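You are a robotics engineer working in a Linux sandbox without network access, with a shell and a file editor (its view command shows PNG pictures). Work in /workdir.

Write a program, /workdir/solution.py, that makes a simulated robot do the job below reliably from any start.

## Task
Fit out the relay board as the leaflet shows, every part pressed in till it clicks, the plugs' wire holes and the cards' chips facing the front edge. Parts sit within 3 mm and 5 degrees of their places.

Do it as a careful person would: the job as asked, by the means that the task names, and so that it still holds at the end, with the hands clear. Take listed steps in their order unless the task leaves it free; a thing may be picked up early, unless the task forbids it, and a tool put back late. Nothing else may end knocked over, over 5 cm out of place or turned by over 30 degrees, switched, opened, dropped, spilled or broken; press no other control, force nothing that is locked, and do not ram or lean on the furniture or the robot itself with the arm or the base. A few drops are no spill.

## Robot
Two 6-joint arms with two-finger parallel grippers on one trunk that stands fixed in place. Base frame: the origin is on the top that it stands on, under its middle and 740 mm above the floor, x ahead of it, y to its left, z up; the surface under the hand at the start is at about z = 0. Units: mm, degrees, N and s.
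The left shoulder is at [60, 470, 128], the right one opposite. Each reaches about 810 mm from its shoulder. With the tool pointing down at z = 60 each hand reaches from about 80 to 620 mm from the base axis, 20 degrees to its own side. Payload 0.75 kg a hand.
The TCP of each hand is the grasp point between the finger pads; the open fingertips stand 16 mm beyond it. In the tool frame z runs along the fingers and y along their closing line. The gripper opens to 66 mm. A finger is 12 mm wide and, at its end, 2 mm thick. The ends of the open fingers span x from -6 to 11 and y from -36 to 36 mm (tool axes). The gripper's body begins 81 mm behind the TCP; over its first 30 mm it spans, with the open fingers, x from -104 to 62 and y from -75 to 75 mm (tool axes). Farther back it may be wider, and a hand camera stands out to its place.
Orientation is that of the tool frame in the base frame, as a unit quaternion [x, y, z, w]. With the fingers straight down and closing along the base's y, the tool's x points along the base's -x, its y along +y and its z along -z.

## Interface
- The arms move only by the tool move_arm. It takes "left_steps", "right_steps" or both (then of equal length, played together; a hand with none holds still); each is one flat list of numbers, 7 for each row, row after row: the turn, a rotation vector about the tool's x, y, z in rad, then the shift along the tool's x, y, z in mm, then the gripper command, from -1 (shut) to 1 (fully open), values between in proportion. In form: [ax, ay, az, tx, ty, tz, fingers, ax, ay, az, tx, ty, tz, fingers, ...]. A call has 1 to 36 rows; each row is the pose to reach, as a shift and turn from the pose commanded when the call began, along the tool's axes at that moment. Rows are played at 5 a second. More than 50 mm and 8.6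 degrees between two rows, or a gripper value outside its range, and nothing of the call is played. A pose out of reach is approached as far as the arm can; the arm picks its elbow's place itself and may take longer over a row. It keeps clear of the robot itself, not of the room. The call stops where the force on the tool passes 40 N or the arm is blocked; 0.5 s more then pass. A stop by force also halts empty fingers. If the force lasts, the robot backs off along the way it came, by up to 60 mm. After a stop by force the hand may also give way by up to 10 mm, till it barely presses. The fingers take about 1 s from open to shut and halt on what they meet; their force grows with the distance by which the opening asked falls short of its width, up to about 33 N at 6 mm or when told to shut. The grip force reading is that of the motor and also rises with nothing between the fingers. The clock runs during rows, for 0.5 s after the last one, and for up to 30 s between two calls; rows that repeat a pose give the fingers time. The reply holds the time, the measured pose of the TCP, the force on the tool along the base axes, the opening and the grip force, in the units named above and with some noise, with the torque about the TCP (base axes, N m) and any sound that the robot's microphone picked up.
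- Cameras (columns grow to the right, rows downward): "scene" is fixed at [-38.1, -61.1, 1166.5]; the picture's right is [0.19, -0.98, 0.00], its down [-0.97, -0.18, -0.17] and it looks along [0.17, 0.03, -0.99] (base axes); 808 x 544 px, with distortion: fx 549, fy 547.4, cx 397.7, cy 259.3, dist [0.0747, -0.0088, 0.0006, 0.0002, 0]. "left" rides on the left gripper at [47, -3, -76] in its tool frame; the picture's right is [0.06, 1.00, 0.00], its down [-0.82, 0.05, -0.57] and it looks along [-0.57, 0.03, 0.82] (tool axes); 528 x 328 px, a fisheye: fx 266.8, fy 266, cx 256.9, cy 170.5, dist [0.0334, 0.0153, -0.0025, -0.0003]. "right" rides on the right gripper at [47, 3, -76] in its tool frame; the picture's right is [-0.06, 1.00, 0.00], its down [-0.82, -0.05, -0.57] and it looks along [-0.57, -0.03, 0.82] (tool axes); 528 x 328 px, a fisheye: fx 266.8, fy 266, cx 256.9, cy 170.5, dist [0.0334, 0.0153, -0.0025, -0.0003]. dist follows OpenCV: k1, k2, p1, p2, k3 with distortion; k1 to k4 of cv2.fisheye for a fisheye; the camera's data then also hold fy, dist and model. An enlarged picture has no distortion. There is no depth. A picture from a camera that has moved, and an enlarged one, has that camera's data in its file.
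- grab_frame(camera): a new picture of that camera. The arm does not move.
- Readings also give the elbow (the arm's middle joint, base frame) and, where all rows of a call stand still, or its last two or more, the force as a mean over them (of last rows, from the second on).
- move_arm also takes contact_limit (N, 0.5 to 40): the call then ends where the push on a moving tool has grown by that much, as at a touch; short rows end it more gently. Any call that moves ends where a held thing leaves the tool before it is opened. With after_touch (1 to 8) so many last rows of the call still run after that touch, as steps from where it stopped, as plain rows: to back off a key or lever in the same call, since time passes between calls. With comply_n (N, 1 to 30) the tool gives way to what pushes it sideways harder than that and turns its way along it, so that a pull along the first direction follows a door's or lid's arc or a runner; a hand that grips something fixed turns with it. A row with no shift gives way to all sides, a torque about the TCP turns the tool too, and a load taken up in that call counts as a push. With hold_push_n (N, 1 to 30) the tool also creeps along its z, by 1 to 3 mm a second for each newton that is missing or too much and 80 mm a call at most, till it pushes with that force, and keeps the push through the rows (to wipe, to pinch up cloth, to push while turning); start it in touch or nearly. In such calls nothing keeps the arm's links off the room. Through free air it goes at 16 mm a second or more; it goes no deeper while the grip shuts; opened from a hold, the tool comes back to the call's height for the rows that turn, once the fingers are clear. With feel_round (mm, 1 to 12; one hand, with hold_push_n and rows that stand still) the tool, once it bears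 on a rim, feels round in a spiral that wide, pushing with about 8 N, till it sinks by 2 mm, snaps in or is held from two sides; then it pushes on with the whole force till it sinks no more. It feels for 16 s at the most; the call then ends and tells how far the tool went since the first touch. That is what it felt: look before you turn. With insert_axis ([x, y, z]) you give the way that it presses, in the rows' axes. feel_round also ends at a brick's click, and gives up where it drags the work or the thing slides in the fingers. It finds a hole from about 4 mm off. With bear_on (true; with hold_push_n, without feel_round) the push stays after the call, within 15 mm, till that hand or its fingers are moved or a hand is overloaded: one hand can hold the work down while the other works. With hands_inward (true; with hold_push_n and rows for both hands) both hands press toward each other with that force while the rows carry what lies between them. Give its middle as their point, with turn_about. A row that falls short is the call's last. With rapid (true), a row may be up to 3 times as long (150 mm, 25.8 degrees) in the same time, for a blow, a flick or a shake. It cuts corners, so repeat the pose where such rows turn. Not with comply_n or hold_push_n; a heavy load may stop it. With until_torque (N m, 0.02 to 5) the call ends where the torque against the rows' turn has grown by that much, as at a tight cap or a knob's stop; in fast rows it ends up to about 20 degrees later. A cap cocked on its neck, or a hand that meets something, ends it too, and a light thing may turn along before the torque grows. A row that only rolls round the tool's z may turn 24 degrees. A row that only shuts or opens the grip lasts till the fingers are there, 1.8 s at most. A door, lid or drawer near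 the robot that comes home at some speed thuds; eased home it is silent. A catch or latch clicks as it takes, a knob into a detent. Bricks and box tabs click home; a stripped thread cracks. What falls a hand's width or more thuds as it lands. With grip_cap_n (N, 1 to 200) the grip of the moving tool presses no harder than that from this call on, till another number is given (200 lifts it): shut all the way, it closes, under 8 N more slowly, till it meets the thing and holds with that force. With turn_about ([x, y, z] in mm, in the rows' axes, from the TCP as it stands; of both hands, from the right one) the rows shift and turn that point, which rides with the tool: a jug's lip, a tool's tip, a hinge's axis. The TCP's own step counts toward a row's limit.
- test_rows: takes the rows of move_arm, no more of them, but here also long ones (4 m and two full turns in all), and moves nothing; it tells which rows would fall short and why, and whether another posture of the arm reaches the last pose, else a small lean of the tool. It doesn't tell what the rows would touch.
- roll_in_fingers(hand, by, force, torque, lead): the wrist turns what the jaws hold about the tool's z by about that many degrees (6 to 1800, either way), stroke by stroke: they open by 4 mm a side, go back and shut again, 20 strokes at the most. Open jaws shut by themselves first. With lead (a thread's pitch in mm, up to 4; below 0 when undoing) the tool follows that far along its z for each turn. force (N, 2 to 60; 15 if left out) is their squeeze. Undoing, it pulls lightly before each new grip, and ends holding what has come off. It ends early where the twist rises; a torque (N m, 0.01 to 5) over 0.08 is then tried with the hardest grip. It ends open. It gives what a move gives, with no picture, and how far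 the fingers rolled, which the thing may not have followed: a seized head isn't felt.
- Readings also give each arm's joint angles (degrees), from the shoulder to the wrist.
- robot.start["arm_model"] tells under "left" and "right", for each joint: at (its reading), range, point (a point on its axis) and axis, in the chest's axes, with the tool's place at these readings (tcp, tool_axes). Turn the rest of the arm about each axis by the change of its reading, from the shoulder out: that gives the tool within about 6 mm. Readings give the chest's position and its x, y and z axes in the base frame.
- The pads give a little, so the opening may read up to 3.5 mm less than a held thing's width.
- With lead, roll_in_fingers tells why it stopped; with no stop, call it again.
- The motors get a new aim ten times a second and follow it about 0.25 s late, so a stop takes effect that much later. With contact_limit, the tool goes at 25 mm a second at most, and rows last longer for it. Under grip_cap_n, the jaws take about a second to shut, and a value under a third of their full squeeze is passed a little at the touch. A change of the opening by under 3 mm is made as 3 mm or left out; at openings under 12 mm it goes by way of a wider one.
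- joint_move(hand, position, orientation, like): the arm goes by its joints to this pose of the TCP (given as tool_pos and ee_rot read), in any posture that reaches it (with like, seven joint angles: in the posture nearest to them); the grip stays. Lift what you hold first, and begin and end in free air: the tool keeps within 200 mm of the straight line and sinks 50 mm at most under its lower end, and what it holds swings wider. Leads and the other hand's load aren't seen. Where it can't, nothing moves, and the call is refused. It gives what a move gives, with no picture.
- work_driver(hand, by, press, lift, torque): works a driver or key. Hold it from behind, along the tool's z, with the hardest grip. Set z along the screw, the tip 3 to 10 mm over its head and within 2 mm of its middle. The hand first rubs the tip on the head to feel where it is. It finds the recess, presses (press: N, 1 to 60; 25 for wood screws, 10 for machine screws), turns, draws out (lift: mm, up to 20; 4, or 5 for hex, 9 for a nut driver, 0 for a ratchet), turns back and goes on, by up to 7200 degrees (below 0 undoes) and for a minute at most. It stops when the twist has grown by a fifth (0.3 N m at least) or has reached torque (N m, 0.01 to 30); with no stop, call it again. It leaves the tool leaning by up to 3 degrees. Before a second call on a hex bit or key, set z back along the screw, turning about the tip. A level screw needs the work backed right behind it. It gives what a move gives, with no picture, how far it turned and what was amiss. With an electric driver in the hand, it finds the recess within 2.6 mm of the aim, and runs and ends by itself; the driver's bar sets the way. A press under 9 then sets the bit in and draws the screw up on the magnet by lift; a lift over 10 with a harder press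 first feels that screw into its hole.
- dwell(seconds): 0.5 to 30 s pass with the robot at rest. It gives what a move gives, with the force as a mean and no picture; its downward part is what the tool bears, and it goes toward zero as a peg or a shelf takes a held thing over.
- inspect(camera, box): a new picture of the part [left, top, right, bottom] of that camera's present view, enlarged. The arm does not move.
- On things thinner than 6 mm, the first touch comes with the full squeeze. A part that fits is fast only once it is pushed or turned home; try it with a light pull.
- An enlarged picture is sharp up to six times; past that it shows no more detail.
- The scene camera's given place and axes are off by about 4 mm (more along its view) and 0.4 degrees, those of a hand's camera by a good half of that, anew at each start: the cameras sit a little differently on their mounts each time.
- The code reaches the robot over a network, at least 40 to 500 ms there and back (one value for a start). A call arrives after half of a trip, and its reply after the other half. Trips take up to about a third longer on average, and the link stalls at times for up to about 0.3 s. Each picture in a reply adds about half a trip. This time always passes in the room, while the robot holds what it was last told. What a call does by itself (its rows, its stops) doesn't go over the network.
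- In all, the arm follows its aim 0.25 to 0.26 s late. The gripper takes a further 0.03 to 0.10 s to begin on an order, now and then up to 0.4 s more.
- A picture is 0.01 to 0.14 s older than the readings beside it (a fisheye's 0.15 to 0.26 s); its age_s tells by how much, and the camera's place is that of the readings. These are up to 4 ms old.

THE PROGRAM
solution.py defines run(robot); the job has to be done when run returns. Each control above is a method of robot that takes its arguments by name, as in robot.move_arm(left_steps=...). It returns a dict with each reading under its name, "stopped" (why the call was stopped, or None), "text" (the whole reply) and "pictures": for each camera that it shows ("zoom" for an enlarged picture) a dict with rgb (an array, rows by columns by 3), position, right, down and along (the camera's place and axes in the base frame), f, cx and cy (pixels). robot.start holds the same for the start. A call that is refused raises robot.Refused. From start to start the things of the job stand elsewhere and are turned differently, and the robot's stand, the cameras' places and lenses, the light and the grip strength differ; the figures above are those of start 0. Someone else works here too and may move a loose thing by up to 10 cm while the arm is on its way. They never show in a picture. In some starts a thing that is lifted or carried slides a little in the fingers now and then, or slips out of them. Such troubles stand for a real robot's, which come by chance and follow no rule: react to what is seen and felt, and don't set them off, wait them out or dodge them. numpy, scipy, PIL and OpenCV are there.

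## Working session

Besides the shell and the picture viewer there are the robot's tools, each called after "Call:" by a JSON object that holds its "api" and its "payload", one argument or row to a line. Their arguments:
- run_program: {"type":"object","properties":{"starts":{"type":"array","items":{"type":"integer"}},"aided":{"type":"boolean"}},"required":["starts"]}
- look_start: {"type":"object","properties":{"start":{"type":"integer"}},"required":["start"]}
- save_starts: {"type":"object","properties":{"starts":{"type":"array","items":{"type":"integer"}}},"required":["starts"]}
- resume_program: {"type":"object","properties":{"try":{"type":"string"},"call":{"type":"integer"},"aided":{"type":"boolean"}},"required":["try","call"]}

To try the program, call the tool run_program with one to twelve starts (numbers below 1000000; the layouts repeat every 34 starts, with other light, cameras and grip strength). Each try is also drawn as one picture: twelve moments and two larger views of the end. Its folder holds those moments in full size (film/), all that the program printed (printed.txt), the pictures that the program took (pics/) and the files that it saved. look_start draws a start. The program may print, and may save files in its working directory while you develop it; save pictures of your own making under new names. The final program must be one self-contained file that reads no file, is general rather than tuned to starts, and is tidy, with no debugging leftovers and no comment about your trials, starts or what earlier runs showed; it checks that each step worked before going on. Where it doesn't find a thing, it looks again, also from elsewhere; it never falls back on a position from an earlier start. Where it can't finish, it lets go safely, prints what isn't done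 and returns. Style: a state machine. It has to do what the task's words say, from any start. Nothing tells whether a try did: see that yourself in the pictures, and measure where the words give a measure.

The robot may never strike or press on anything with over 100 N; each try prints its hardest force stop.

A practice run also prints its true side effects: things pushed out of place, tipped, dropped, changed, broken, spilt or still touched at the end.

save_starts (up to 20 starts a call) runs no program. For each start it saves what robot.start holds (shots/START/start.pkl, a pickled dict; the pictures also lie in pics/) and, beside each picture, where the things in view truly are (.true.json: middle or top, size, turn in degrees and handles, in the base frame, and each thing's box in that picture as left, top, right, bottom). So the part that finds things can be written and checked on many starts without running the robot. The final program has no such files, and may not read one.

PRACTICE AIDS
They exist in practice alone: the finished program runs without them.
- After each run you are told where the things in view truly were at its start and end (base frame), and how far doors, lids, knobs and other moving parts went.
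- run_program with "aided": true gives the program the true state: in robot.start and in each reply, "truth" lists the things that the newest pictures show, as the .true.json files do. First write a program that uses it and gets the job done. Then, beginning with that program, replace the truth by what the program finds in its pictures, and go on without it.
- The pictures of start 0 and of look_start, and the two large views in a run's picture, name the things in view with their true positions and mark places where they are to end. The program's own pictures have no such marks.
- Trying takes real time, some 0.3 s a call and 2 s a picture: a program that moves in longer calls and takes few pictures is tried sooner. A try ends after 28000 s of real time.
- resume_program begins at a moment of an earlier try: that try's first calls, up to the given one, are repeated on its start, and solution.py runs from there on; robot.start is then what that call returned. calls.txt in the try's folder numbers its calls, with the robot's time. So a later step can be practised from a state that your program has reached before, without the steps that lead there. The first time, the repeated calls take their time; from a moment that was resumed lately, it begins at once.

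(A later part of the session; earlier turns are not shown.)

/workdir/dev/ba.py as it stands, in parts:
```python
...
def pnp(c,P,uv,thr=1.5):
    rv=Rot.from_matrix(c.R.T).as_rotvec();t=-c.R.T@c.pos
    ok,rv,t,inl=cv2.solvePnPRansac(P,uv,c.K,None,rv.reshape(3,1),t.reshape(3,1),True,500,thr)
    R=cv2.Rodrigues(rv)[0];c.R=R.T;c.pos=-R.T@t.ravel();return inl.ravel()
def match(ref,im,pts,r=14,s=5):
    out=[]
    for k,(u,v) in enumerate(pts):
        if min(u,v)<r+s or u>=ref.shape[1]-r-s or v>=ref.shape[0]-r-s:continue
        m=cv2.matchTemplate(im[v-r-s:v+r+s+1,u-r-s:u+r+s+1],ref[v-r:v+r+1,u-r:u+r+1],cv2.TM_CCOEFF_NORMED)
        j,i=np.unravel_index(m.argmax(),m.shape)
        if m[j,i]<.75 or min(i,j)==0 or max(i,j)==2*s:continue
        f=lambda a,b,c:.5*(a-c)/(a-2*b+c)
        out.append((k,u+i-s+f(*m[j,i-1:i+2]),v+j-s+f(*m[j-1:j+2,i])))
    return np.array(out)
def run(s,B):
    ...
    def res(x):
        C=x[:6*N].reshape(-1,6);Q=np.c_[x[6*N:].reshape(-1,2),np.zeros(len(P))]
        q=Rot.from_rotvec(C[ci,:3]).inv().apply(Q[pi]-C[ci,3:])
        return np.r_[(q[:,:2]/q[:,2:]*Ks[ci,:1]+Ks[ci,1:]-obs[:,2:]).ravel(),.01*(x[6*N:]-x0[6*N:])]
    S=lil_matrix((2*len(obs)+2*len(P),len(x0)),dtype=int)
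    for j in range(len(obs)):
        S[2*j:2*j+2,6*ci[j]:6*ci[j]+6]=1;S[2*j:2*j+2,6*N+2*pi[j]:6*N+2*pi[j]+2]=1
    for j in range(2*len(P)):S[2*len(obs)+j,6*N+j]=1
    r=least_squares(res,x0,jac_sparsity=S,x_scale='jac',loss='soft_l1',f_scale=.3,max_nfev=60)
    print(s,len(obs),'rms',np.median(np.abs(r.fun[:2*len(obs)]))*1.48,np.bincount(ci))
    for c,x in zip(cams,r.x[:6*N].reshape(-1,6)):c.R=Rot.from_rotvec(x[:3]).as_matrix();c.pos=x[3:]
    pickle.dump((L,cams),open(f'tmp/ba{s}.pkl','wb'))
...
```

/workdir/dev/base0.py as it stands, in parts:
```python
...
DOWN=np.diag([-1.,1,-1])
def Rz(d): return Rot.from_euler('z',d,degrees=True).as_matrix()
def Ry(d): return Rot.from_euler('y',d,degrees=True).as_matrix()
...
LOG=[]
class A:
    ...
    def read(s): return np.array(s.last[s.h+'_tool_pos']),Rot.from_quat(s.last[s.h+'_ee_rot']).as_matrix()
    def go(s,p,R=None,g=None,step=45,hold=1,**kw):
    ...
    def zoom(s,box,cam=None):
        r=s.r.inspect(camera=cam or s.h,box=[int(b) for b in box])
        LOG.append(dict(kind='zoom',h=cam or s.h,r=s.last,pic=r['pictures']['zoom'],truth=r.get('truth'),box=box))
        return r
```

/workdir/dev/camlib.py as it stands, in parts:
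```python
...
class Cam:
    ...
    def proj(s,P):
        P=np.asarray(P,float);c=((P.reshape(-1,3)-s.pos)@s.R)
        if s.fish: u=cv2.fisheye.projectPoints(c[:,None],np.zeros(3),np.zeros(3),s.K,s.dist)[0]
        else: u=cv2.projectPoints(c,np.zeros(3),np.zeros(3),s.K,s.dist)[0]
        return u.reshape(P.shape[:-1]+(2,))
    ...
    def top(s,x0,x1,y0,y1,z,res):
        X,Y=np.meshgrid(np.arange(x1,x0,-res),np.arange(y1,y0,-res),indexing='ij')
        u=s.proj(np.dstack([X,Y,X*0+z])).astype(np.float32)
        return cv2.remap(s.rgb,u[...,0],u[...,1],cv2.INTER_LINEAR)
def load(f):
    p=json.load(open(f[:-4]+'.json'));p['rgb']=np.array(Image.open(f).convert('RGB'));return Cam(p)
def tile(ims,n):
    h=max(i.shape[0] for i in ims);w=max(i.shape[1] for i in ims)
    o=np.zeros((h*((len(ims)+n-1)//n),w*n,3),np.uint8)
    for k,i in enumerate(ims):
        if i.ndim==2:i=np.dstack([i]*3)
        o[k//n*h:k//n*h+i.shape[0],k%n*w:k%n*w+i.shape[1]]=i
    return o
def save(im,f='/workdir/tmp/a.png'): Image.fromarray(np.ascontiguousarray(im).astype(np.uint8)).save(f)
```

```bash
cd /workdir; python3 - <<'EOF'
import re
s=open('dev/ba.py').read()
s=s.replace("""    ok,rv,t,inl=cv2.solvePnPRansac(P,uv,c.K,None,rv.reshape(3,1),t.reshape(3,1),True,500,thr)
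""","""    H,inl=cv2.findHomography(P[:,:2],uv,cv2.RANSAC,thr,maxIters=5000);inl=np.nonzero(inl.ravel())[0];print(len(P),len(inl),end='; ')
    ok,rv,t=cv2.solvePnP(P[inl],uv[inl],c.K,None,rv.reshape(3,1),t.reshape(3,1),True)
""").replace("max_nfev=60","max_nfev=25").replace("m[j,i]<.75","m[j,i]<.65")
open('dev/ba.py','w').write(s)
EOF
time python3 dev/ba.py
```

```text
661 628; 222 221; 222 221; 801 765; 292 291; 292 292; 259 243; 124 122; 124 122; 402 382; 140 140; 142 142; 594 560; 217 214; 218 215; 343 329; 149 149; 149 149; 654 621; 248 248; 248 248; 612 573; 204 204; 204 204; 389 369; 232 232; 232 232; 786 733; 294 290; 294 290; 706 671; 243 242; 243 242; 590 557; 168 168; 169 169; 725 708; 260 260; 260 260; 278 265; 108 107; 107 107; 349 325; 147 146; 147 146; 464 445; 207 205; 206 204; 368 361; 113 112; 113 112; 597 578; 227 227; 227 227; 510 493; 181 180; 182 181; 505 494; 264 264; 264 264; 617 601; 251 249; 252 250; 704 669; 225 225; 226 226; 0 5243 rms 0.040574525110491776 [359 381 221 292 122 142 215 149 248 204 232 290 242 169 260 107 146 204
 112 227 181 264 250 226]
553 522; 108 108; 108 108; 687 666; 128 128; 128 128; 198 183; 61 61; 61 61; 395 371; 86 85; 86 85; 433 417; 102 99; 101 99; 248 240; 61 61; 60 60; 444 426; 109 109; 109 109; 491 463; 103 103; 103 103; 368 353; 97 96; 97 97; 665 633; 134 134; 134 134; 529 512; 102 102; 102 102; 499 482; 84 83; 84 83; 762 753; 111 110; 111 110; 323 306; 49 49; 49 49; 460 443; 75 75; 75 74; 624 607; 95 94; 95 94; 401 379; 54 54; 55 55; 581 566; 102 101; 102 101; 493 479; 90 90; 90 90; 475 467; 119 119; 119 119; 660 646; 112 111; 112 111; 679 663; 103 102; 103 102; 1 2439 rms 0.05662650460155646 [189 176 108 128  61  85  99  60 109 103  97 134 102  83 110  49  74  94
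  55 101  90 119 111 102]
909 886; 119 119; 119 119; 934 913; 142 141; 143 142; 378 359; 66 64; 67 65; 596 566; 76 76; 76 76; 686 664; 95 95; 95 95; 442 424; 78 76; 78 76; 697 665; 123 123; 123 123; 865 836; 129 129; 129 129; 283 266; 74 74; 74 74; 978 953; 149 149; 149 149; 641 610; 111 110; 112 111; 379 366; 90 88; 90 88; 694 667; 122 122; 122 122; 306 286; 54 54; 55 55; 302 278; 54 54; 54 54; 523 490; 87 87; 87 87; 459 429; 68 68; 68 68; 501 476; 110 110; 110 110; 321 302; 77 77; 77 77; 489 468; 127 127; 126 126; 565 536; 109 109; 108 108; 492 470; 104 103; 104 103; 8 2535 rms 0.05778575948824937 [191 187 119 142  65  76  95  76 123 129  74 149 111  88 122  55  54  87
  68 110  77 126 108 103]
real	1m30.674s
user	1m49.045s
sys	0m19.429s
```

```bash
cd /workdir; cat > dev/t3.py <<'EOF'
import sys;sys.path.insert(0,'dev')
from camlib import *
L,cams=pickle.load(open('tmp/ba0.pkl','rb'))
out=[]
for z in (0,9):
    st=np.array([c.top(-110,110,-170,170,z,.2) for c in cams[2:]]).astype(np.float16)
    st[st.sum(-1)==0]=np.nan
    m=np.vstack([np.nan_to_num(np.nanmedian(st[:,i:i+100].astype(np.float32),0)) for i in range(0,1100,100)])
    m=(255*(m/255)**.6).astype(np.uint8)
    for y in range(-160,161,20):cv2.putText(m,str(y),(int((170-y)/.2)-10,20),0,.5,(255,255,0));m[22:32,int((170-y)/.2)]=255
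    for x in range(-100,101,20):cv2.putText(m,str(x),(0,int((110-x)/.2)),0,.5,(255,255,0));m[int((110-x)/.2),35:45]=255
    out.append(m)
save(out[1])
EOF
python3 dev/t3.py 2>/dev/null
```

```text
(no output)
```

View /workdir/tmp/a.png

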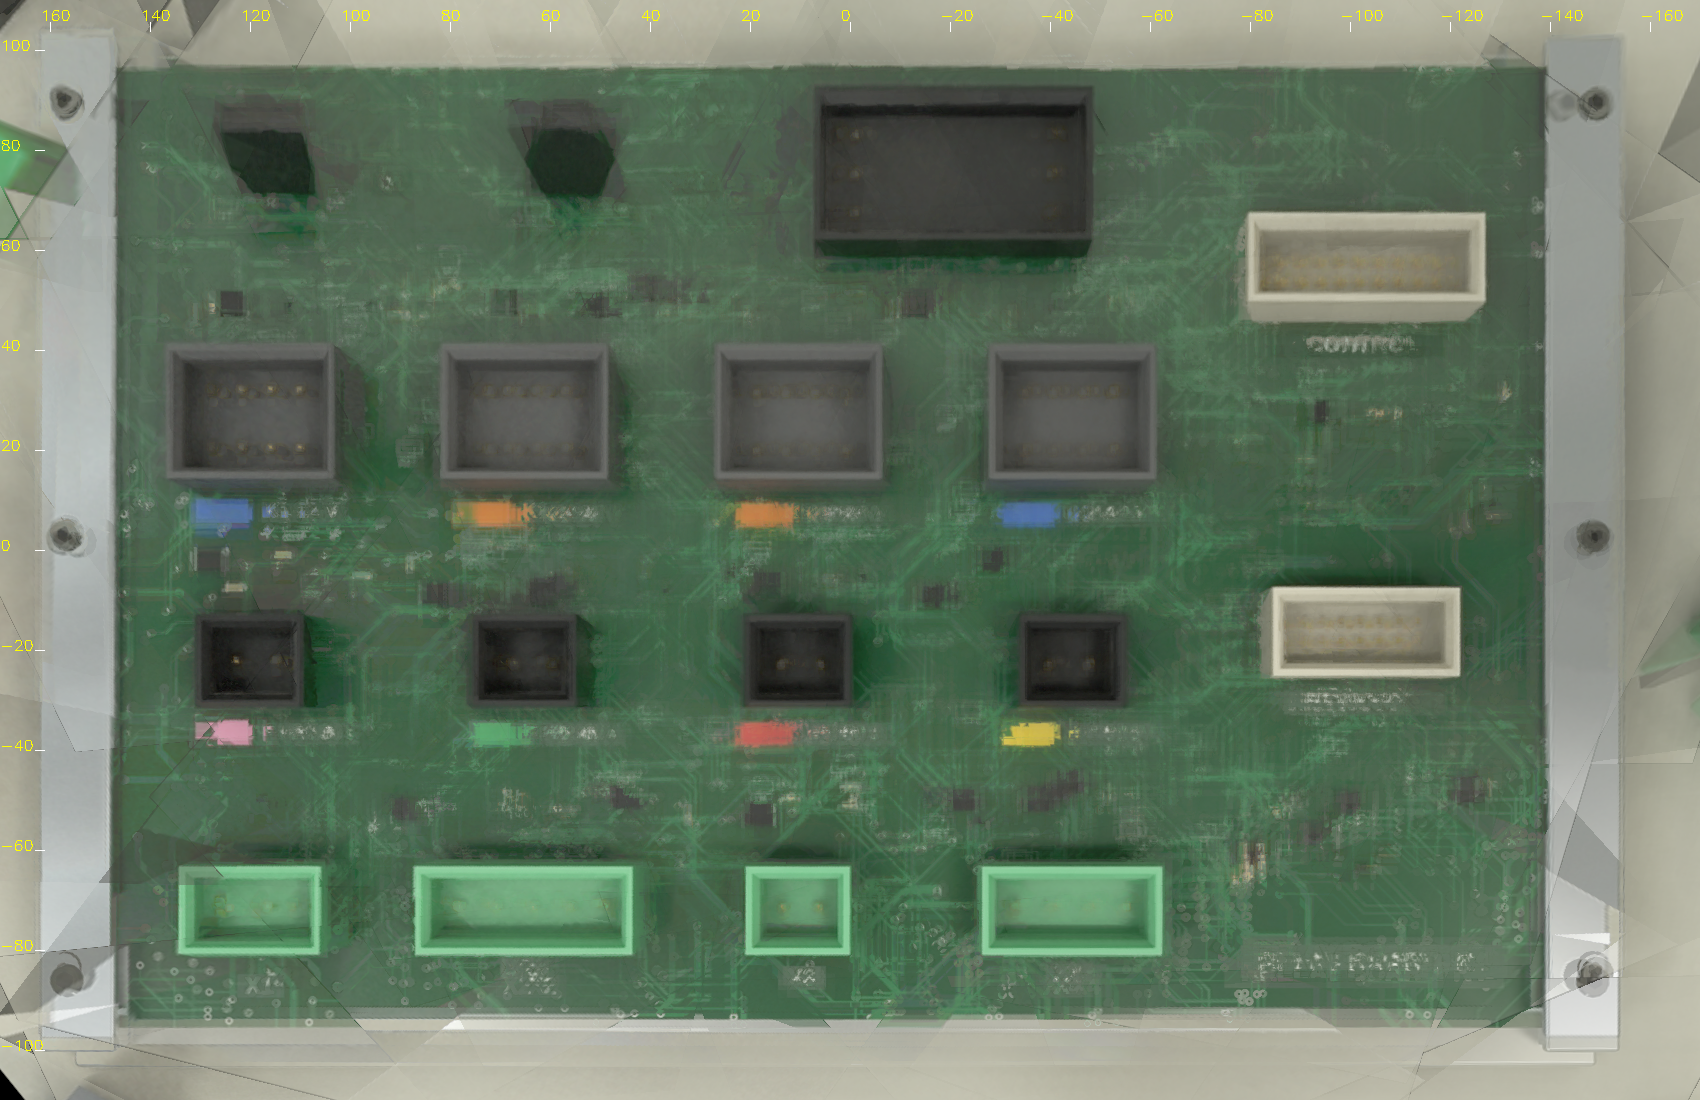

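```bash
cd /workdir; cat > dev/t4.py <<'EOF'
import sys;sys.path.insert(0,'dev')
from camlib import *
from scipy.spatial.transform import Rotation as Rot
np.set_printoptions(suppress=True,linewidth=200,precision=1)
for s,B in {0:(255,45),1:(308,3),8:(286,60)}.items():
    L,cams=pickle.load(open(f'tmp/ba{s}.pkl','rb'))
    print(s)
    for e,c in list(zip(L,cams)):
        c0=Cam(e['pic']);dR=c.R@c0.R.T
        pos=c.pos+[B[0],B[1],18]
        if e['h']=='scene':print('scene',np.degrees(Rot.from_matrix(dR).as_rotvec()),pos-c0.pos);continue
        h=e['h'];p=np.array(e['r'][h+'_tool_pos']);R=Rot.from_quat(e['r'][h+'_ee_rot']).as_matrix()
        tcp=pos+dR@(p-c0.pos)
        if s==0 or e is L[2] or e is L[13] or e is L[9] or e is L[20]:print(h[0],'rot',np.degrees(Rot.from_matrix(dR).as_rotvec()),'tcp err',tcp-p,'q',np.array(e['r'][h+'_joint angles'])[[0,1,3,4,5,6]],'cam in tool',R.T@(c0.pos-p))
EOF
python3 dev/t4.py
```

```text
0
scene [ 0.  -0.2  0. ] [-2.3 -0.1 -3.7]
scene [ 0.  -0.2  0. ] [-2.6  0.2 -3.7]
r rot [-2.3  2.1  4.8] tcp err [ 4.1 -8.9 -6.4] q [65.5 22.  71.6 -0.7 87.  65.4] cam in tool [ 47.4   2.7 -75.1]
r rot [-2.4  2.   5. ] tcp err [ 4.7 -9.8 -6.5] q [68.5 37.6 45.6 -0.7 97.4 68.2] cam in tool [ 47.5   2.6 -74.9]
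r rot [-2.   2.3  4.6] tcp err [ 3.7 -8.9 -5.7] q [62.3 28.1 75.  -0.8 78.8 62.6] cam in tool [ 47.4   2.5 -75.2]
r rot [-2.4  1.9  4.5] tcp err [ 5.5 -9.4 -6.1] q [71.5 21.7 85.2 -0.7 75.  71.5] cam in tool [ 47.5   2.3 -74.9]
r rot [-2.6  1.7  4.7] tcp err [  6.2 -10.2  -6.5] q [73.7 33.  65.2 -0.7 82.6 73.7] cam in tool [ 47.5   2.9 -74.9]
r rot [-2.3  2.1  4.8] tcp err [ 4.7 -9.8 -6.1] q [65.3 40.4 52.1 -0.8 88.2 65.7] cam in tool [ 47.6   2.7 -75. ]
r rot [-2.2  2.1  4.8] tcp err [  5.3 -10.2  -6.2] q [66.7 30.1 64.2 -0.7 87.5  7.2] cam in tool [ 47.1   3.4 -75.1]
r rot [-1.6  3.5  4.9] tcp err [  5.9 -11.2  -4. ] q [ 66.4  53.3  23.4   1.5 123.3   6.7] cam in tool [ 47.2   3.3 -76.1]
r rot [-3.6 -0.3  3.8] tcp err [  7.   -9.8 -11.3] q [68.5 10.4 94.6 -6.2 48.3 11.1] cam in tool [ 47.7   2.9 -74.9]
r rot [-2.6  1.6  4.7] tcp err [ 5.7 -9.4 -7.1] q [ 71.8  29.6  63.2  -1.6  84.2 121.6] cam in tool [ 47.4   2.6 -75. ]
r rot [-0.4  0.4  5.3] tcp err [ 4.2 -7.2 -6. ] q [ 62.7  23.1  79.1  23.9  67.3 104.8] cam in tool [ 47.1   2.2 -75.2]
l rot [ 2.  -2.6  1.5] tcp err [  6.8   4.5 -12.5] q [59.8  6.2 93.6 -0.1 81.1 59.8] cam in tool [ 46.9  -3.8 -76. ]
l rot [ 1.8 -2.8  1.9] tcp err [  6.3   4.  -12.4] q [65.5 22.3 70.7 -0.2 87.7 65.3] cam in tool [ 47.   -3.6 -75.7]
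l rot [ 2.1 -2.3  1. ] tcp err [  6.    5.  -11.5] q [56.2 13.2 97.  -0.2 71.2 56.3] cam in tool [ 47.2  -3.6 -75.6]
l rot [ 1.7 -2.7  0.9] tcp err [  7.6   5.2 -12.4] q [ 66.7   6.4 106.   -0.2  68.9  66.6] cam in tool [ 46.9  -3.4 -76.2]
l rot [ 1.5 -2.8  1.3] tcp err [  7.1   4.5 -12.5] q [71.1 20.3 85.3 -0.2 75.  71.1] cam in tool [ 46.9  -3.4 -75.9]
l rot [ 1.9 -2.6  1.4] tcp err [  5.8   4.4 -12.2] q [62.  26.6 75.  -0.3 79.1 62.3] cam in tool [ 46.9  -3.3 -76.1]
l rot [ 1.8 -2.6  1.4] tcp err [  9.    2.2 -12.2] q [62.  13.2 89.1 -0.3 78.5  2. ] cam in tool [ 46.9  -3.4 -75.9]
l rot [ 2.5 -3.7  1.4] tcp err [  8.1   2.9 -11.6] q [ 61.7  29.6  66.1   0.3 109.6   1.6] cam in tool [ 46.7  -3.2 -76.3]
l rot [ 1.2 -1.6  1. ] tcp err [  7.2  -0.3 -12.5] q [ 62.2  -2.5 108.6  -1.5  50.1   3. ] cam in tool [ 46.4  -3.  -75.5]
l rot [ 1.7 -2.7  1.5] tcp err [  4.2   4.  -12.8] q [ 67.5  14.5  86.1  -0.5  79.8 117.2] cam in tool [ 47.2  -3.4 -76.1]
l rot [ 3.  -1.5  1. ] tcp err [  0.5   5.  -16.8] q [56.5 10.7 96.  25.  69.  98.5] cam in tool [ 48.   -2.8 -75.7]
1
scene [ 0.5 -0.1 -0.2] [ -1.9 -10.1   2. ]
scene [ 0.5 -0.1 -0.2] [ -1.6 -10.2   2.5]
r rot [ 1.9  2.9 -4.6] tcp err [  0.  -12.9   0.4] q [55.  21.1 72.9 -0.5 86.5 55. ] cam in tool [ 46.3   2.7 -74.7]
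r rot [ 1.3  2.  -3.4] tcp err [  1.4 -14.3   0.6] q [ 57.4  51.3  26.9  -1.7 124.7  -3. ] cam in tool [ 46.5   2.  -74.8]
l rot [ 2.5  0.8 -0.7] tcp err [ 4.7 -2.3 -2.5] q [55.  20.8 73.2 -0.7 86.4 54.8] cam in tool [ 46.5  -2.4 -75.9]
l rot [ 2.5  0.8 -0.3] tcp err [ 7.8 -3.4  0.7] q [ 57.4  51.8  27.   -1.8 122.9  -2.9] cam in tool [ 47.6  -2.1 -76.1]
8
scene [-0.5 -0.1  0.1] [-2.7  9.8 -1.6]
scene [-0.5 -0.2  0.1] [-2.9  9.3 -1.7]
r rot [-0.2  0.6  1.2] tcp err [-5.5 11.1 -1.9] q [62.3 30.7 57.4 -0.8 92.7 62.1] cam in tool [ 47.4   2.6 -75. ]
r rot [-0.2  0.4  1.1] tcp err [-7.8 12.4 -1.8] q [ 63.7  55.1  17.3  -0.4 118.3   3.6] cam in tool [ 46.7   2.9 -74.8]
l rot [ 1.9 -0.7  1.5] tcp err [-5.7 16.5 -7.8] q [53.3  7.1 92.5 -0.1 81.  53.1] cam in tool [ 47.2  -3.1 -75.9]
l rot [ 2.3 -1.6  1.6] tcp err [-6.  15.6 -6.5] q [ 56.4  30.1  65.   -1.8 109.8  -3.7] cam in tool [ 46.9  -3.1 -76. ]
```

```bash
cd /workdir; cat > dev/kin.py <<'EOF'
import numpy as np
from scipy.spatial.transform import Rotation as Rot
def rx(a):c,s=np.cos(a),np.sin(a);return np.array([[1,0,0],[0,c,-s],[0,s,c]])
def ry(a):c,s=np.cos(a),np.sin(a);return np.array([[c,0,s],[0,1,0],[-s,0,c]])
def rz(a):c,s=np.cos(a),np.sin(a);return np.array([[c,-s,0],[s,c,0],[0,0,1]])
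SG={'right':1,'left':-1}
def qof(r,h):
    q=np.radians(np.array(r[h+'_joint angles'])[[0,1,3,4,5,6]]);q[[0,3,5]]*=SG[h];return q
TOOL=np.array([[0,0,1],[0,1,0],[-1,0,0.]])
def chain(q,h,d=np.zeros(4)):
    p=np.array([60,-470*SG[h],128.]);out=[]
    R=rz(q[0]);out.append((p,R[:,2],R))
    R=R@ry(q[1]);out.append((p,R[:,1],R))
    p=p+R@[59.55+d[0],0,300+d[1]];R=R@ry(q[2]-np.pi/2);out.append((p,R[:,1],R))
    p=p+R@[300+d[2],0,0];R=R@rx(q[3]);out.append((p,R[:,0],R))
    R=R@ry(q[4]);out.append((p,R[:,1],R))
    R=R@rx(q[5]);out.append((p,R[:,0],R))
    return p+R[:,0]*(199.8+d[3]),R@TOOL,out
def fk(q,h): return chain(q,h)[:2]
def jac(q,h):
    p,R,o=chain(q,h);return np.array([np.r_[np.cross(a,p-c),a] for c,a,_ in o]).T
def ik(p,R,h,q):
    for i in range(20):
        a,A=fk(q,h);e=np.r_[p-a,Rot.from_matrix(R@A.T).as_rotvec()]
        q=q+np.linalg.solve(jac(q,h),e)
        if np.abs(e).max()<1e-6:break
    return q
EOF
cat > dev/t5.py <<'EOF'
import sys;sys.path.insert(0,'dev')
from camlib import *;from kin import *
from scipy.optimize import least_squares
np.set_printoptions(suppress=True,linewidth=200,precision=2)
for s in (0,1):
  E=[]
  for e in pickle.load(open(f'runs/006_start{s}/log.pkl','rb')):
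    if e['kind']!='move':continue
    h=e['h'];p,R=fk(qof(e['r'],h),h)
    E.append(np.r_[p-e['r'][h+'_tool_pos'],np.degrees((Rot.from_matrix(R)*Rot.from_quat(e['r'][h+'_ee_rot']).inv()).as_rotvec())])
  print(np.mean(E,0),np.std(E,0))
def grav(q,h):
    p,R,o=chain(q,h)
    pts=[(1,o[1][0]*.4+o[2][0]*.6,.8),(2,o[2][0]*.6+o[3][0]*.4,.35),(3,o[2][0]*.2+o[3][0]*.8,.4),(4,p-R[:,2]*160,.15),(5,p+R@[-20,0,-105],.6)]
    return np.array([sum(np.cross(c-o[j][0],[0,0,-9.8*m])@o[j][1] for k,c,m in pts if k>=j) for j in range(6)])/1000
for s,B in {0:(255,45),1:(308,3),8:(286,60)}.items():
    L,cams=pickle.load(open(f'tmp/ba{s}.pkl','rb'));st=pickle.load(open(f'shots/{s}/start.pkl','rb'))
    D=[]
    for e,c in list(zip(L,cams))[2:]:
        h=e['h'];c0=Cam(st['pictures'][h]);R0=Rot.from_quat(st[h+'_ee_rot']).as_matrix()
        Rm=R0.T@c0.R;pm=R0.T@(c0.pos-st[h+'_tool_pos'])
        c1=Cam(e['pic']);R=c1.R@Rm.T;p=c1.pos-R@pm
        q=ik(p,R,h,qof(e['r'],h));D.append((h,q,Rm,pm,c,grav(q,h)))
    for mode in range(4):
        def res(x):
            out=[]
            for h,q,Rm,pm,c,g in D:
                a=x[5:31] if h=='left' else x[31:57]
                dq=np.radians(a[:6]+(mode>=1)*a[12:18]*g+(mode>=2)*a[18:24]*np.tanh(g/.02)*[0,0,0,1,1,0])
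                p,R=fk(q+dq,h)
                if mode>=3:
                    T=Rot.from_rotvec(np.radians([a[24],a[25],0])).as_matrix();b=np.array([60,-470*SG[h],0]);p=b+T@(p-b);R=T@R
                pc=p+R@(pm+a[6:9]);Rc=R@Rot.from_rotvec(np.radians(a[9:12])).as_matrix()@Rm
                Z=rz(np.radians(x[3]))
                out.append(np.r_[Z@c.pos*(1+x[4]/100)+[B[0],B[1],18]+x[:3]-pc,3*np.degrees(Rot.from_matrix(Z@c.R@Rc.T).as_rotvec())])
            pr=np.r_[[20,20,5,.3,.5],np.tile([3]*6+[1.5]*3+[.3]*3+[3]*6+[1]*6+[1,1],2)]
            return np.r_[np.ravel(out),.2*x/pr]
        r=least_squares(res,np.zeros(57))
        f=r.fun[:6*len(D)].reshape(-1,6);print(s,mode,'rms',f.std(0)/[1,1,1,3,3,3],'board',r.x[:5])
        if mode in(1,2):print('  L',r.x[5:29],'\n  R',r.x[31:55])
EOF
python3 dev/t5.py
```

```text
[-0.06 -0.04 -0.1  -0.    0.03 -0.01] [0.24 0.12 0.27 0.06 0.05 0.08]
[-0.08  0.02 -0.15  0.01  0.03 -0.01] [0.23 0.21 0.23 0.07 0.06 0.06]
0 0 rms [0.23 0.14 0.27 0.05 0.04 0.04] board [-5.7   1.28  5.44 -0.37  0.51]
0 1 rms [0.22 0.15 0.26 0.04 0.03 0.04] board [-5.55  1.12  5.72 -0.38  0.54]
  L [-1.26  0.16  0.77  3.17 -0.07 -2.86 -0.68  2.92  2.6  -0.03 -0.08 -0.12 -0.   -0.01 -0.05  0.12 -0.16 -0.24 -0.   -0.    0.    0.    0.   -0.  ] 
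  R [-0.7   0.44  0.18  0.83  2.88 -5.11  1.35  0.09 -1.09  0.07  0.04 -0.05  0.   -0.   -0.19 -0.33 -0.08 -0.54  0.    0.    0.    0.    0.    0.  ]
0 2 rms [0.22 0.13 0.27 0.03 0.04 0.04] board [-5.52  1.1   5.59 -0.38  0.56]
  L [-1.25  0.17  0.8   3.17 -0.08 -2.86 -0.67  2.92  2.61 -0.03 -0.08 -0.12 -0.   -0.01 -0.06  0.17 -0.1  -0.22 -0.    0.   -0.   -0.01 -0.01  0.  ] 
  R [-0.71  0.43  0.28  0.82  2.86 -5.12  1.39  0.03 -1.06  0.1   0.06 -0.05  0.   -0.   -0.21 -0.92  0.18 -0.31  0.    0.   -0.    0.08 -0.06  0.  ]
0 3 rms [0.12 0.1  0.2  0.03 0.02 0.02] board [-7.54  1.03  5.91 -0.31  0.5 ]
1 0 rms [0.25 0.23 0.26 0.08 0.05 0.06] board [-6.44 15.74  6.84  0.58 -0.55]
1 1 rms [0.27 0.21 0.21 0.05 0.06 0.06] board [-7.25 15.71  6.88  0.58 -0.48]
  L [ 0.21 -0.43  0.18  0.79  2.8   0.42  1.31  2.52 -0.18  0.    0.04 -0.08 -0.    0.02 -0.06  0.8   0.11  0.97  0.    0.    0.   -0.   -0.   -0.  ] 
  R [-0.8  -0.66  0.3   3.51  0.53  3.02  0.2   2.01 -2.52 -0.1  -0.1  -0.03 -0.    0.03 -0.05  0.34  0.65  1.54  0.    0.    0.    0.    0.    0.  ]
1 2 rms [0.26 0.22 0.21 0.04 0.06 0.06] board [-7.22 15.72  6.87  0.57 -0.47]
  L [ 0.22 -0.42  0.15  0.78  2.79  0.45  1.33  2.51 -0.22  0.01  0.04 -0.08  0.    0.02 -0.06  1.89 -0.    0.94  0.    0.   -0.   -0.13  0.02  0.  ] 
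  R [-0.8  -0.67  0.35  3.51  0.53  3.03  0.2   1.99 -2.52 -0.09 -0.1  -0.03 -0.    0.03 -0.07 -0.03  0.77  1.58  0.    0.    0.    0.04 -0.03  0.  ]
1 3 rms [0.18 0.18 0.17 0.04 0.04 0.03] board [-7.29 14.99  5.09  0.4  -0.35]
8 0 rms [0.23 0.15 0.21 0.05 0.03 0.07] board [  5.82 -11.31   6.38  -0.42  -0.15]
8 1 rms [0.23 0.15 0.19 0.04 0.03 0.07] board [  6.06 -11.56   6.27  -0.45  -0.19]
  L [-0.62  0.29 -0.26  1.8   1.18 -1.89 -1.26  1.24  2.21  0.14  0.06 -0.06 -0.   -0.02  0.02  0.01 -0.02 -0.01  0.   -0.   -0.    0.   -0.    0.  ] 
  R [ 0.11 -0.41 -0.96  0.24  0.8  -0.62 -2.81  0.59 -0.09  0.1   0.24 -0.03 -0.    0.01  0.19  0.43 -0.27 -0.04  0.    0.    0.    0.    0.    0.  ]
8 2 rms [0.22 0.14 0.19 0.04 0.03 0.07] board [  6.13 -11.56   6.22  -0.46  -0.17]
  L [-0.6   0.31 -0.24  1.8   1.16 -1.87 -1.2   1.26  2.17  0.13  0.07 -0.06 -0.   -0.03  0.01  1.   -0.   -0.08  0.    0.   -0.   -0.11 -0.01  0.  ] 
  R [ 0.11 -0.41 -0.99  0.27  0.83 -0.62 -2.85  0.61 -0.08  0.09  0.22 -0.03 -0.    0.01  0.2   0.96 -0.25 -0.34 -0.    0.   -0.   -0.07 -0.03  0.  ]
8 3 rms [0.15 0.14 0.09 0.02 0.02 0.03] board [  8.   -11.25   5.93  -0.3   -0.15]
```

```bash
cd /workdir; cat > dev/t6.py <<'EOF'
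import sys;sys.path.insert(0,'dev')
from camlib import *;from kin import *
np.set_printoptions(suppress=True,linewidth=200,precision=2)
for s in (0,8):
  last={}
  for e in pickle.load(open(f'runs/006_start{s}/log.pkl','rb')):
    if e['kind']!='move':continue
    h=e['h'];q0=qof(e['r'],h)
    q=ik(np.array(e['r'][h+'_tool_pos']),Rot.from_quat(e['r'][h+'_ee_rot']).as_matrix(),h,q0);qc=ik(e['p'],e['R'],h,q0)
    if h in last and (s==0 or h=='right'):print(h[0],'dq',np.degrees(qc-last[h]).round(0),'err',np.degrees(q-qc),'q',np.degrees(q).round(0),e['r'][h+'_contact_force'])
    last[h]=qc
EOF
python3 dev/t6.py
cat > dev/sock.py <<'EOF'
import sys;sys.path.insert(0,'dev')
from camlib import *
from scipy.optimize import least_squares
from scipy.ndimage import map_coordinates
np.set_printoptions(suppress=True,linewidth=200,precision=2)
L,cams=pickle.load(open('tmp/ba0.pkl','rb'));cams=cams[2:]
S={'X1':(-72,120,17.8,28.6,9),'X2':(-72,65.3,17.8,43.8,9),'X3':(-72,10.4,17.8,21,9),'X4':(-72,-44.4,17.8,36.2,9),
'CTL':(58.5,-103.3,18,47.6,9),'NET':(-16.4,-103.3,18,37.6,9),'DC':(77.3,-20.7,30.6,56,9)}
for i,y in enumerate((120,65.2,10.3,-44.5)):
    S['K%d'%i]=(27.7,y,27,33.6,9);S['F%d'%i]=(-22,y,18.6,21.6,9)
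    S['mK%d'%i]=(5.2,y+6.5,5,12,0);S['mF%d'%i]=(-40.5,y+6.5,5,12,0)
def pts(x):
    t=np.linspace(-.4,.4,9);o=t*0+.5
    u=np.r_[o,-o,t,t];v=np.r_[t,t,o,-o];n=np.repeat([[1,0,0],[-1,0,0],[0,1,0],[0,-1,0]],9,0)
    return np.c_[x[0]+u*x[2],x[1]+v*x[3],u*0+x[4]],n
for name,x in S.items():
    x=np.array(x,float)
    for rng in (1.5,.8,.5):
        obs=[]
        P,n=pts(x)
        for c in cams:
            ts=np.linspace(-rng-.3,rng+.3,41);uv=c.proj(P[:,None]+n[:,None]*ts[:,None])
            ok=(uv.min((1,2))>3)&(uv.max((1,2))<524)&(uv[:,20,1]<330)
            if x[4]>2: ok&=((c.pos-P)*n).sum(1)<-3
            v=np.stack([map_coordinates(c.rgb[...,k].astype(float),[uv[...,1],uv[...,0]],order=1) for k in range(3)],-1)
            g=np.linalg.norm(v[:,6:]-v[:,:-6],axis=2);j=g.argmax(1)
            for i in np.nonzero(ok&(j>0)&(j<34)&(g.max(1)>8))[0]:
                w=np.maximum(g[i]-.6*g[i].max(),0)*(abs(np.arange(35)-j[i])<6);t=(w*ts[3:-3]).sum()/w.sum()
                Q=P[i]+n[i]*t;m=np.cross(np.cross(n[i],[0,0,1]),Q-c.pos);m/=np.linalg.norm(m);obs.append(np.r_[i,m,m@Q])
        obs=np.array(obs);i=obs[:,0].astype(int)
        r=least_squares(lambda y:(pts(y)[0][i]*obs[:,1:4]).sum(1)-obs[:,4],x,loss='cauchy',f_scale=.1);x=r.x
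    print(name,x,len(obs),np.median(abs(r.fun)).round(3))
EOF
python3 dev/sock.py
```

```text
r dq [107.  40. -24.   0. -16. 107.] err [ 0.14 -0.03  0.96 -0.65 -0.34  0.06] q [65. 22. 72. -1. 87. 65.] [-3.8, -9.9, -3.6]
r dq [  3.  15. -26.   0.  10.   3.] err [ 0.15  0.17  0.69 -0.66 -0.13 -0.04] q [68. 38. 45. -1. 98. 68.] [-5.7, -14.5, -5.3]
r dq [ -6. -11.  30.  -0. -19.  -6.] err [ 0.2   1.65 -0.13 -0.77  0.42  0.59] q [62. 28. 75. -1. 79. 63.] [7.4, 12.2, 0.9]
r dq [ 9. -6. 10.  0. -4.  9.] err [ 0.34  1.55 -0.02 -0.79  0.39  0.33] q [72. 22. 85. -1. 75. 71.] [3.8, 11.0, 0.0]
r dq [  2.  13. -21.   0.   8.   2.] err [ 0.16 -0.05  0.99 -0.7  -0.2   0.14] q [74. 33. 65. -1. 83. 74.] [-3.3, -11.3, -1.7]
r dq [ -8.   7. -13.  -0.   6.  -8.] err [-0.06  0.16  0.6  -0.8  -0.11  0.31] q [65. 40. 52. -1. 88. 66.] [-5.9, -14.2, -1.7]
r dq [  1. -12.  13.  -0.  -1. -59.] err [-0.07  1.58  0.22 -0.66 -0.02  0.38] q [67. 30. 64. -1. 87.  7.] [6.1, 14.2, 1.0]
r dq [ -1.  18. -27.   3.  34.  -0.] err [  0.54   6.43 -13.35  -1.05   1.95   0.24] q [ 66.  53.  23.   2. 123.   7.] [-8.2, -19.7, -9.9]
r dq [  2. -36.  53.  -7. -67.   3.] err [ 0.32 -0.95  4.48 -2.01 -5.57  1.31] q [69. 10. 95. -6. 48. 11.] [4.8, 10.0, 0.6]
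r dq [  3.  21. -33.   4.  36. 111.] err [ 0.63 -3.03  6.08 -1.73 -5.97  0.35] q [ 72.  30.  63.  -2.  84. 122.] [-3.4, -8.7, -2.2]
r dq [ -9.  -8.  18.  24. -18. -14.] err [ 0.29 -1.14  4.55 -0.35 -5.33 -2.01] q [ 63.  23.  79.  24.  67. 105.] [5.8, 12.2, 0.7]
r dq [-27. -37.  25. -24.  20. -72.] err [-1.26 -3.18  6.52  1.22 -6.66 -1.31] q [ 34. -15. 106.   1.  86.  34.] [6.2, 3.5, 2.5]
r dq [-77.  -6.  -4.  -0.  10. -77.] err [-5.81 -0.55  8.45  4.28 -6.83 -5.26] q [-48. -19. 104.   4.  96. -47.] [-2.5, 4.0, -4.3]
l dq [-102.   24.   -2.   -0.  -23. -102.] err [-0.02 -0.03  0.21  0.17  0.79  0.06] q [-60.   6.  94.   0.  81. -60.] [-4.1, 7.3, -2.1]
l dq [ -6.  16. -23.   0.   7.  -6.] err [-0.17  0.2   0.1   0.18  0.38  0.05] q [-66.  22.  71.   0.  88. -65.] [-5.4, 11.3, -4.3]
l dq [  9. -10.  27.  -0. -17.   9.] err [-0.01  1.17 -0.35  0.17  0.45 -0.3 ] q [-56.  13.  97.   0.  71. -56.] [6.7, -8.9, 0.1]
l dq [-10.  -7.   9.   0.  -2. -10.] err [-0.13  1.16 -0.63  0.2   0.77 -0.08] q [-67.   6. 106.   0.  69. -67.] [4.1, -8.7, 0.1]
l dq [ -5.  15. -22.  -0.   7.  -5.] err [-0.01  0.06  0.24  0.34  0.31  0.02] q [-71.  20.  85.   0.  75. -71.] [-2.7, 9.7, -1.1]
l dq [  9.   6. -10.  -0.   4.   9.] err [ 0.09  0.09 -0.09  0.33  0.6  -0.32] q [-62.  27.  75.   0.  79. -62.] [-5.6, 10.1, -2.0]
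l dq [  0. -15.  15.  -0.   0.  60.] err [-0.08  1.43 -0.62  0.29  0.04 -0.14] q [-62.  13.  89.   0.  79.  -2.] [5.8, -10.2, -0.4]
l dq [  0.  18. -24.  -1.  31.   0.] err [-0.16  0.04  0.2   0.47 -0.01  0.02] q [-62.  30.  66.  -0. 109.  -2.] [-5.8, 10.8, -2.9]
l dq [ -1. -33.  43.   2. -60.  -1.] err [ 0.13  1.16 -0.54  0.25  0.58 -0.05] q [-62.  -2. 109.   2.  50.  -3.] [5.5, -7.3, 2.5]
l dq [  -5.   18.  -23.   -1.   30. -114.] err [-0.21  0.    0.35  0.56  0.13 -0.  ] q [ -68.   15.   86.    1.   80. -117.] [-2.5, 8.2, -2.4]
l dq [ 11.  -5.  11. -26. -11.  19.] err [-0.09  1.2  -0.52  0.93  0.35 -0.69] q [-57.  11.  96. -25.  69. -99.] [5.4, -9.8, 0.8]
l dq [ 21. -22.   3.  26.  24.  63.] err [-0.13  0.96 -0.39 -0.01 -0.15 -0.13] q [-35. -11.  99.  -0.  93. -35.] [7.1, -4.3, 2.5]
l dq [77. -6. -4. -0. 10. 77.] err [ 0.31 -0.01  0.77 -0.53 -0.14  0.08] q [ 42. -18.  96.  -1. 103.  42.] [-2.9, -4.0, -5.0]
r dq [104.  49. -38.  -0. -11. 104.] err [ 0.18  0.27  0.43 -0.84  0.15  0.03] q [62. 31. 57. -1. 93. 62.] [-7.8, -13.2, -4.6]
r dq [  2.  13. -24.   0.  10.   2.] err [ 0.25  0.71 -0.21 -0.98  0.44 -0.31] q [ 65.  45.  33.  -1. 103.  64.] [-9.5, -17.6, -5.6]
r dq [ -5.  -9.  28.  -0. -19.  -5.] err [-0.12  2.06 -0.56 -0.8   0.29  0.43] q [59. 37. 61. -1. 84. 60.] [8.3, 15.3, 0.6]
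r dq [ 8. -8. 13.  0. -5.  8.] err [ 0.24  2.09 -0.71 -0.91  0.48  0.08] q [68. 29. 74. -1. 79. 68.] [5.8, 13.5, 0.8]
r dq [  2.   9. -16.  -0.   7.   2.] err [ 0.    0.23  0.8  -0.84 -0.12 -0.15] q [69. 36. 60. -1. 85. 69.] [-5.9, -13.7, -2.6]
r dq [ -8.  10. -18.   0.   8.  -8.] err [-0.07  0.39  0.24 -0.85  0.22  0.23] q [62. 47. 41. -1. 93. 62.] [-9.7, -16.8, -4.6]
r dq [  2.  -8.   8.   0.   1. -58.] err [ 0.03  2.2  -0.69 -0.98  0.11  0.59] q [64. 40. 48. -1. 94.  4.] [8.2, 17.4, 2.0]
r dq [ -0.  24. -39.   3.  40.   3.] err [  0.51  -6.26   7.91  -2.94 -16.11  -2.8 ] q [ 64.  55.  18.  -0. 118.   4.] [-5.7, -9.8, -1.3]
r dq [  1. -43.  71.  -5. -78.  -1.] err [  0.52  -6.65  17.08  -4.89 -23.58   4.03] q [65. 11. 98. -7. 33.  9.] [6.0, 9.7, 1.7]
r dq [  3.  20. -33.   2.  38. 112.] err [  0.99 -12.82  24.21  -3.35 -25.24   1.37] q [ 68.  25.  72.  -3.  69. 119.] [-4.6, -12.0, -1.8]
r dq [ -9.  -9.  18.  24. -17. -13.] err [  0.01  -7.5   17.16   3.51 -20.95 -10.79] q [59. 22. 83. 28. 56. 94.] [7.1, 11.6, 0.0]
r dq [-23. -42.  33. -24.  16. -69.] err [ -6.55 -10.03  23.92   7.97 -26.59  -8.81] q [ 29. -22. 123.   8.  66.  27.] [6.5, 4.3, 2.1]
r dq [-77.  -6.  -4.  -0.  10. -77.] err [-14.68   5.79  26.82  14.47 -25.07 -18.4 ] q [-57. -12. 122.  14.  78. -60.] [-2.2, 5.8, -3.1]
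X1 [ -72.4   271.42   17.63 -274.7     9.88] 25 0.032
X2 [-71.86  65.15  17.6   43.61   9.92] 118 0.035
X3 [-71.9   10.43  17.64  20.85   9.89] 137 0.032
X4 [-71.94 -44.27  17.58  35.98   9.95] 172 0.038
CTL [-301.91 -103.42  738.05   47.44    9.87] 21 0.025
NET [ -16.28 -103.01   17.61   37.48    9.96] 156 0.038
DC [ 73.32 -21.09  52.8   56.88  -0.32] 49 0.16
K0 [ 2336.21   -13.96 -4589.96    30.74     9.63] 18 0.028
F0 [ -22.03  214.25   17.72 -170.08   11.13] 38 0.013
mK0 [  4.13 126.85   5.06  15.52   0.28] 114 0.085
mF0 [-40.29 125.34   2.45  12.6   -0.07] 155 0.116
K1 [ 1065.02    76.87 -2047.84    32.09     9.89] 34 0.058
F1 [-21.45  65.11  17.23  18.85  10.97] 123 0.028
mK1 [ 4.91 71.56  3.56 11.18 -0.06] 212 0.138
mF1 [-41.55  73.35   4.91  11.48   0.04] 208 0.074
K2 [34.95 10.39 12.02 33.77 10.11] 57 0.052
F2 [-22.17  10.39  18.57  18.87  10.94] 148 0.037
mK2 [ 4.49 16.83  4.32 11.98 -0.19] 229 0.111
mF2 [-41.24  16.43   4.25  10.9    0.01] 370 0.075
K3 [  6.07 -44.4   69.84  33.62   9.87] 82 0.091
F3 [-21.54 -44.34  17.2   18.72  11.04] 141 0.028
mK3 [  4.86 -39.91   3.46  12.82   0.03] 289 0.081
mF3 [-40.38 -37.69   2.41  14.83   0.04] 315 0.144
```

```bash
cd /workdir; df -h . | tail -1; cat dev/base0.py dev/kin.py > solution.py; cat >> solution.py <<'EOF'
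def jm(a,p,R):
    q=Rot.from_matrix(R).as_quat()
    a.last=a.r.joint_move(hand=a.h,position=[float(x) for x in p],orientation=[float(x) for x in q]);a.p=np.array(p,float);a.R=R
    LOG.append(dict(kind='jm',h=a.h,p=a.p,R=R,r=a.last))
def friction(a,sg,rng):
    for P,yaw in (([250,sg*30,130],0),([200,sg*150,120],0),([330,sg*100,130],0)):
        jm(a,np.add(P,[0,0,40]),DOWN);a.go(P,DOWN,hold=0)
        q0=ik(a.p,a.R,a.h,qof(a.last,a.h));q=q0.copy()
        for k in range(22):
            if k%5==4:
                a.last=a.r.dwell(seconds=1.5);LOG.append(dict(kind='dwell',h=a.h,p=a.p,R=a.R,r=a.last));continue
            if k%5==0: dirn=rng.choice([-1,1],6);q=q0+np.radians(dirn*np.array([.6,1.2,1.,1.2,.9,.8]))
            else: q=q+np.radians(dirn*rng.uniform(0,1,6)**2*.4)
            a.go(*fk(q,a.h),hold=0)
def pix(p,P):
    d=np.array(P)-p['position'];return np.array([d@p['right'],d@p['down']])/(d@p['along'])*p['f']+[p['cx'],p['cy']]
def closeup(a,P,yaw,tilt,half=45,dist=125):
    R=Rz(yaw)@Ry(tilt)@DOWN
    cam=np.array(P)-R@np.array([-.33,0,.944])*dist
    p=cam-R@[47,0,-76]
    try: jm(a,p+[0,0,8],R)
    except a.r.Refused as e: print('refused',P,yaw,tilt,str(e)[:200]);return
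    a.zoom([257-half,100-half,257+half,100+half]);LOG[-1]['what']=P
def run(robot):
    s=int(os.getcwd().split('start')[-1])
    L=A(robot,'left');R=A(robot,'right')
    park={'left':[250,640,300],'right':[250,-640,300]}
    L.go(park['left'],DOWN);R.go(park['right'],DOWN)
    sc=robot.start['pictures']['scene']
    try:
        if s in (0,8):
            for a,sg in ((R,-1),(L,1)):
                friction(a,sg,np.random.default_rng(s));jm(a,park[a.h],DOWN)
        if s==7:
            P=np.array([230,170,130.]);d=P-sc['position'];y0=np.degrees(np.arctan2(d[1],d[0]))
            for yaw,g in ((0,1),(0,-1),(0,0),(-90,1),(90,1),(-45,1)):
                jm(L,P,Rz(y0+yaw)@Ry(0)@DOWN);L.go(P,g=g,hold=6)
                u=pix(sc,P+[0,0,55]);L.zoom([u[0]-170,u[1]-114,u[0]+170,u[1]+114],'scene');L.zoom([200,70,320,190] if g<1 else [150,20,370,200])
        if s in (1,35):
            T=[t for t in robot.start['truth']]
            for t in T:
                x,y,z=t['centre'];a=L if y>0 else R
                if s==1 and y>0 and t['name'] in ('heat sink','yellow fuse','orange relay') or s==35 and y<0 and t['name']!='two-way terminal plug' and t['name']!='three-way terminal plug':
                    for dy in (0,90,180) if t['tilt'] or 'plug' in t['name'] or 'card' in t['name'] else (90,):
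                        yaw=(t['yaw']+dy+180)%360-180
                        if abs(yaw)>150 and 0:continue
                        jm(a,[x,y,160],DOWN)
                        closeup(a,t['centre'],yaw,20,55,150)
        if s==69:
            for a,P in ((R,[302-19,18-108,30]),(R,[302+75,18-26,30]),(R,[302-75,18-50,30]),(R,[302+25,18-50,30]),(R,[302-25,18-50,30]),(L,[302+75,18+110,30])):
                if a is L: jm(R,park['right'],DOWN)
                for yaw,tilt in ((0,0),(0,25),(-60 if a is R else 60,-15)):
                    closeup(a,P,yaw,tilt,42,140)
    finally:
        pickle.dump(LOG,open('log.pkl','wb'))
EOF
```

```text
/dev/vda        252G  1.7G   80G   3% /
```

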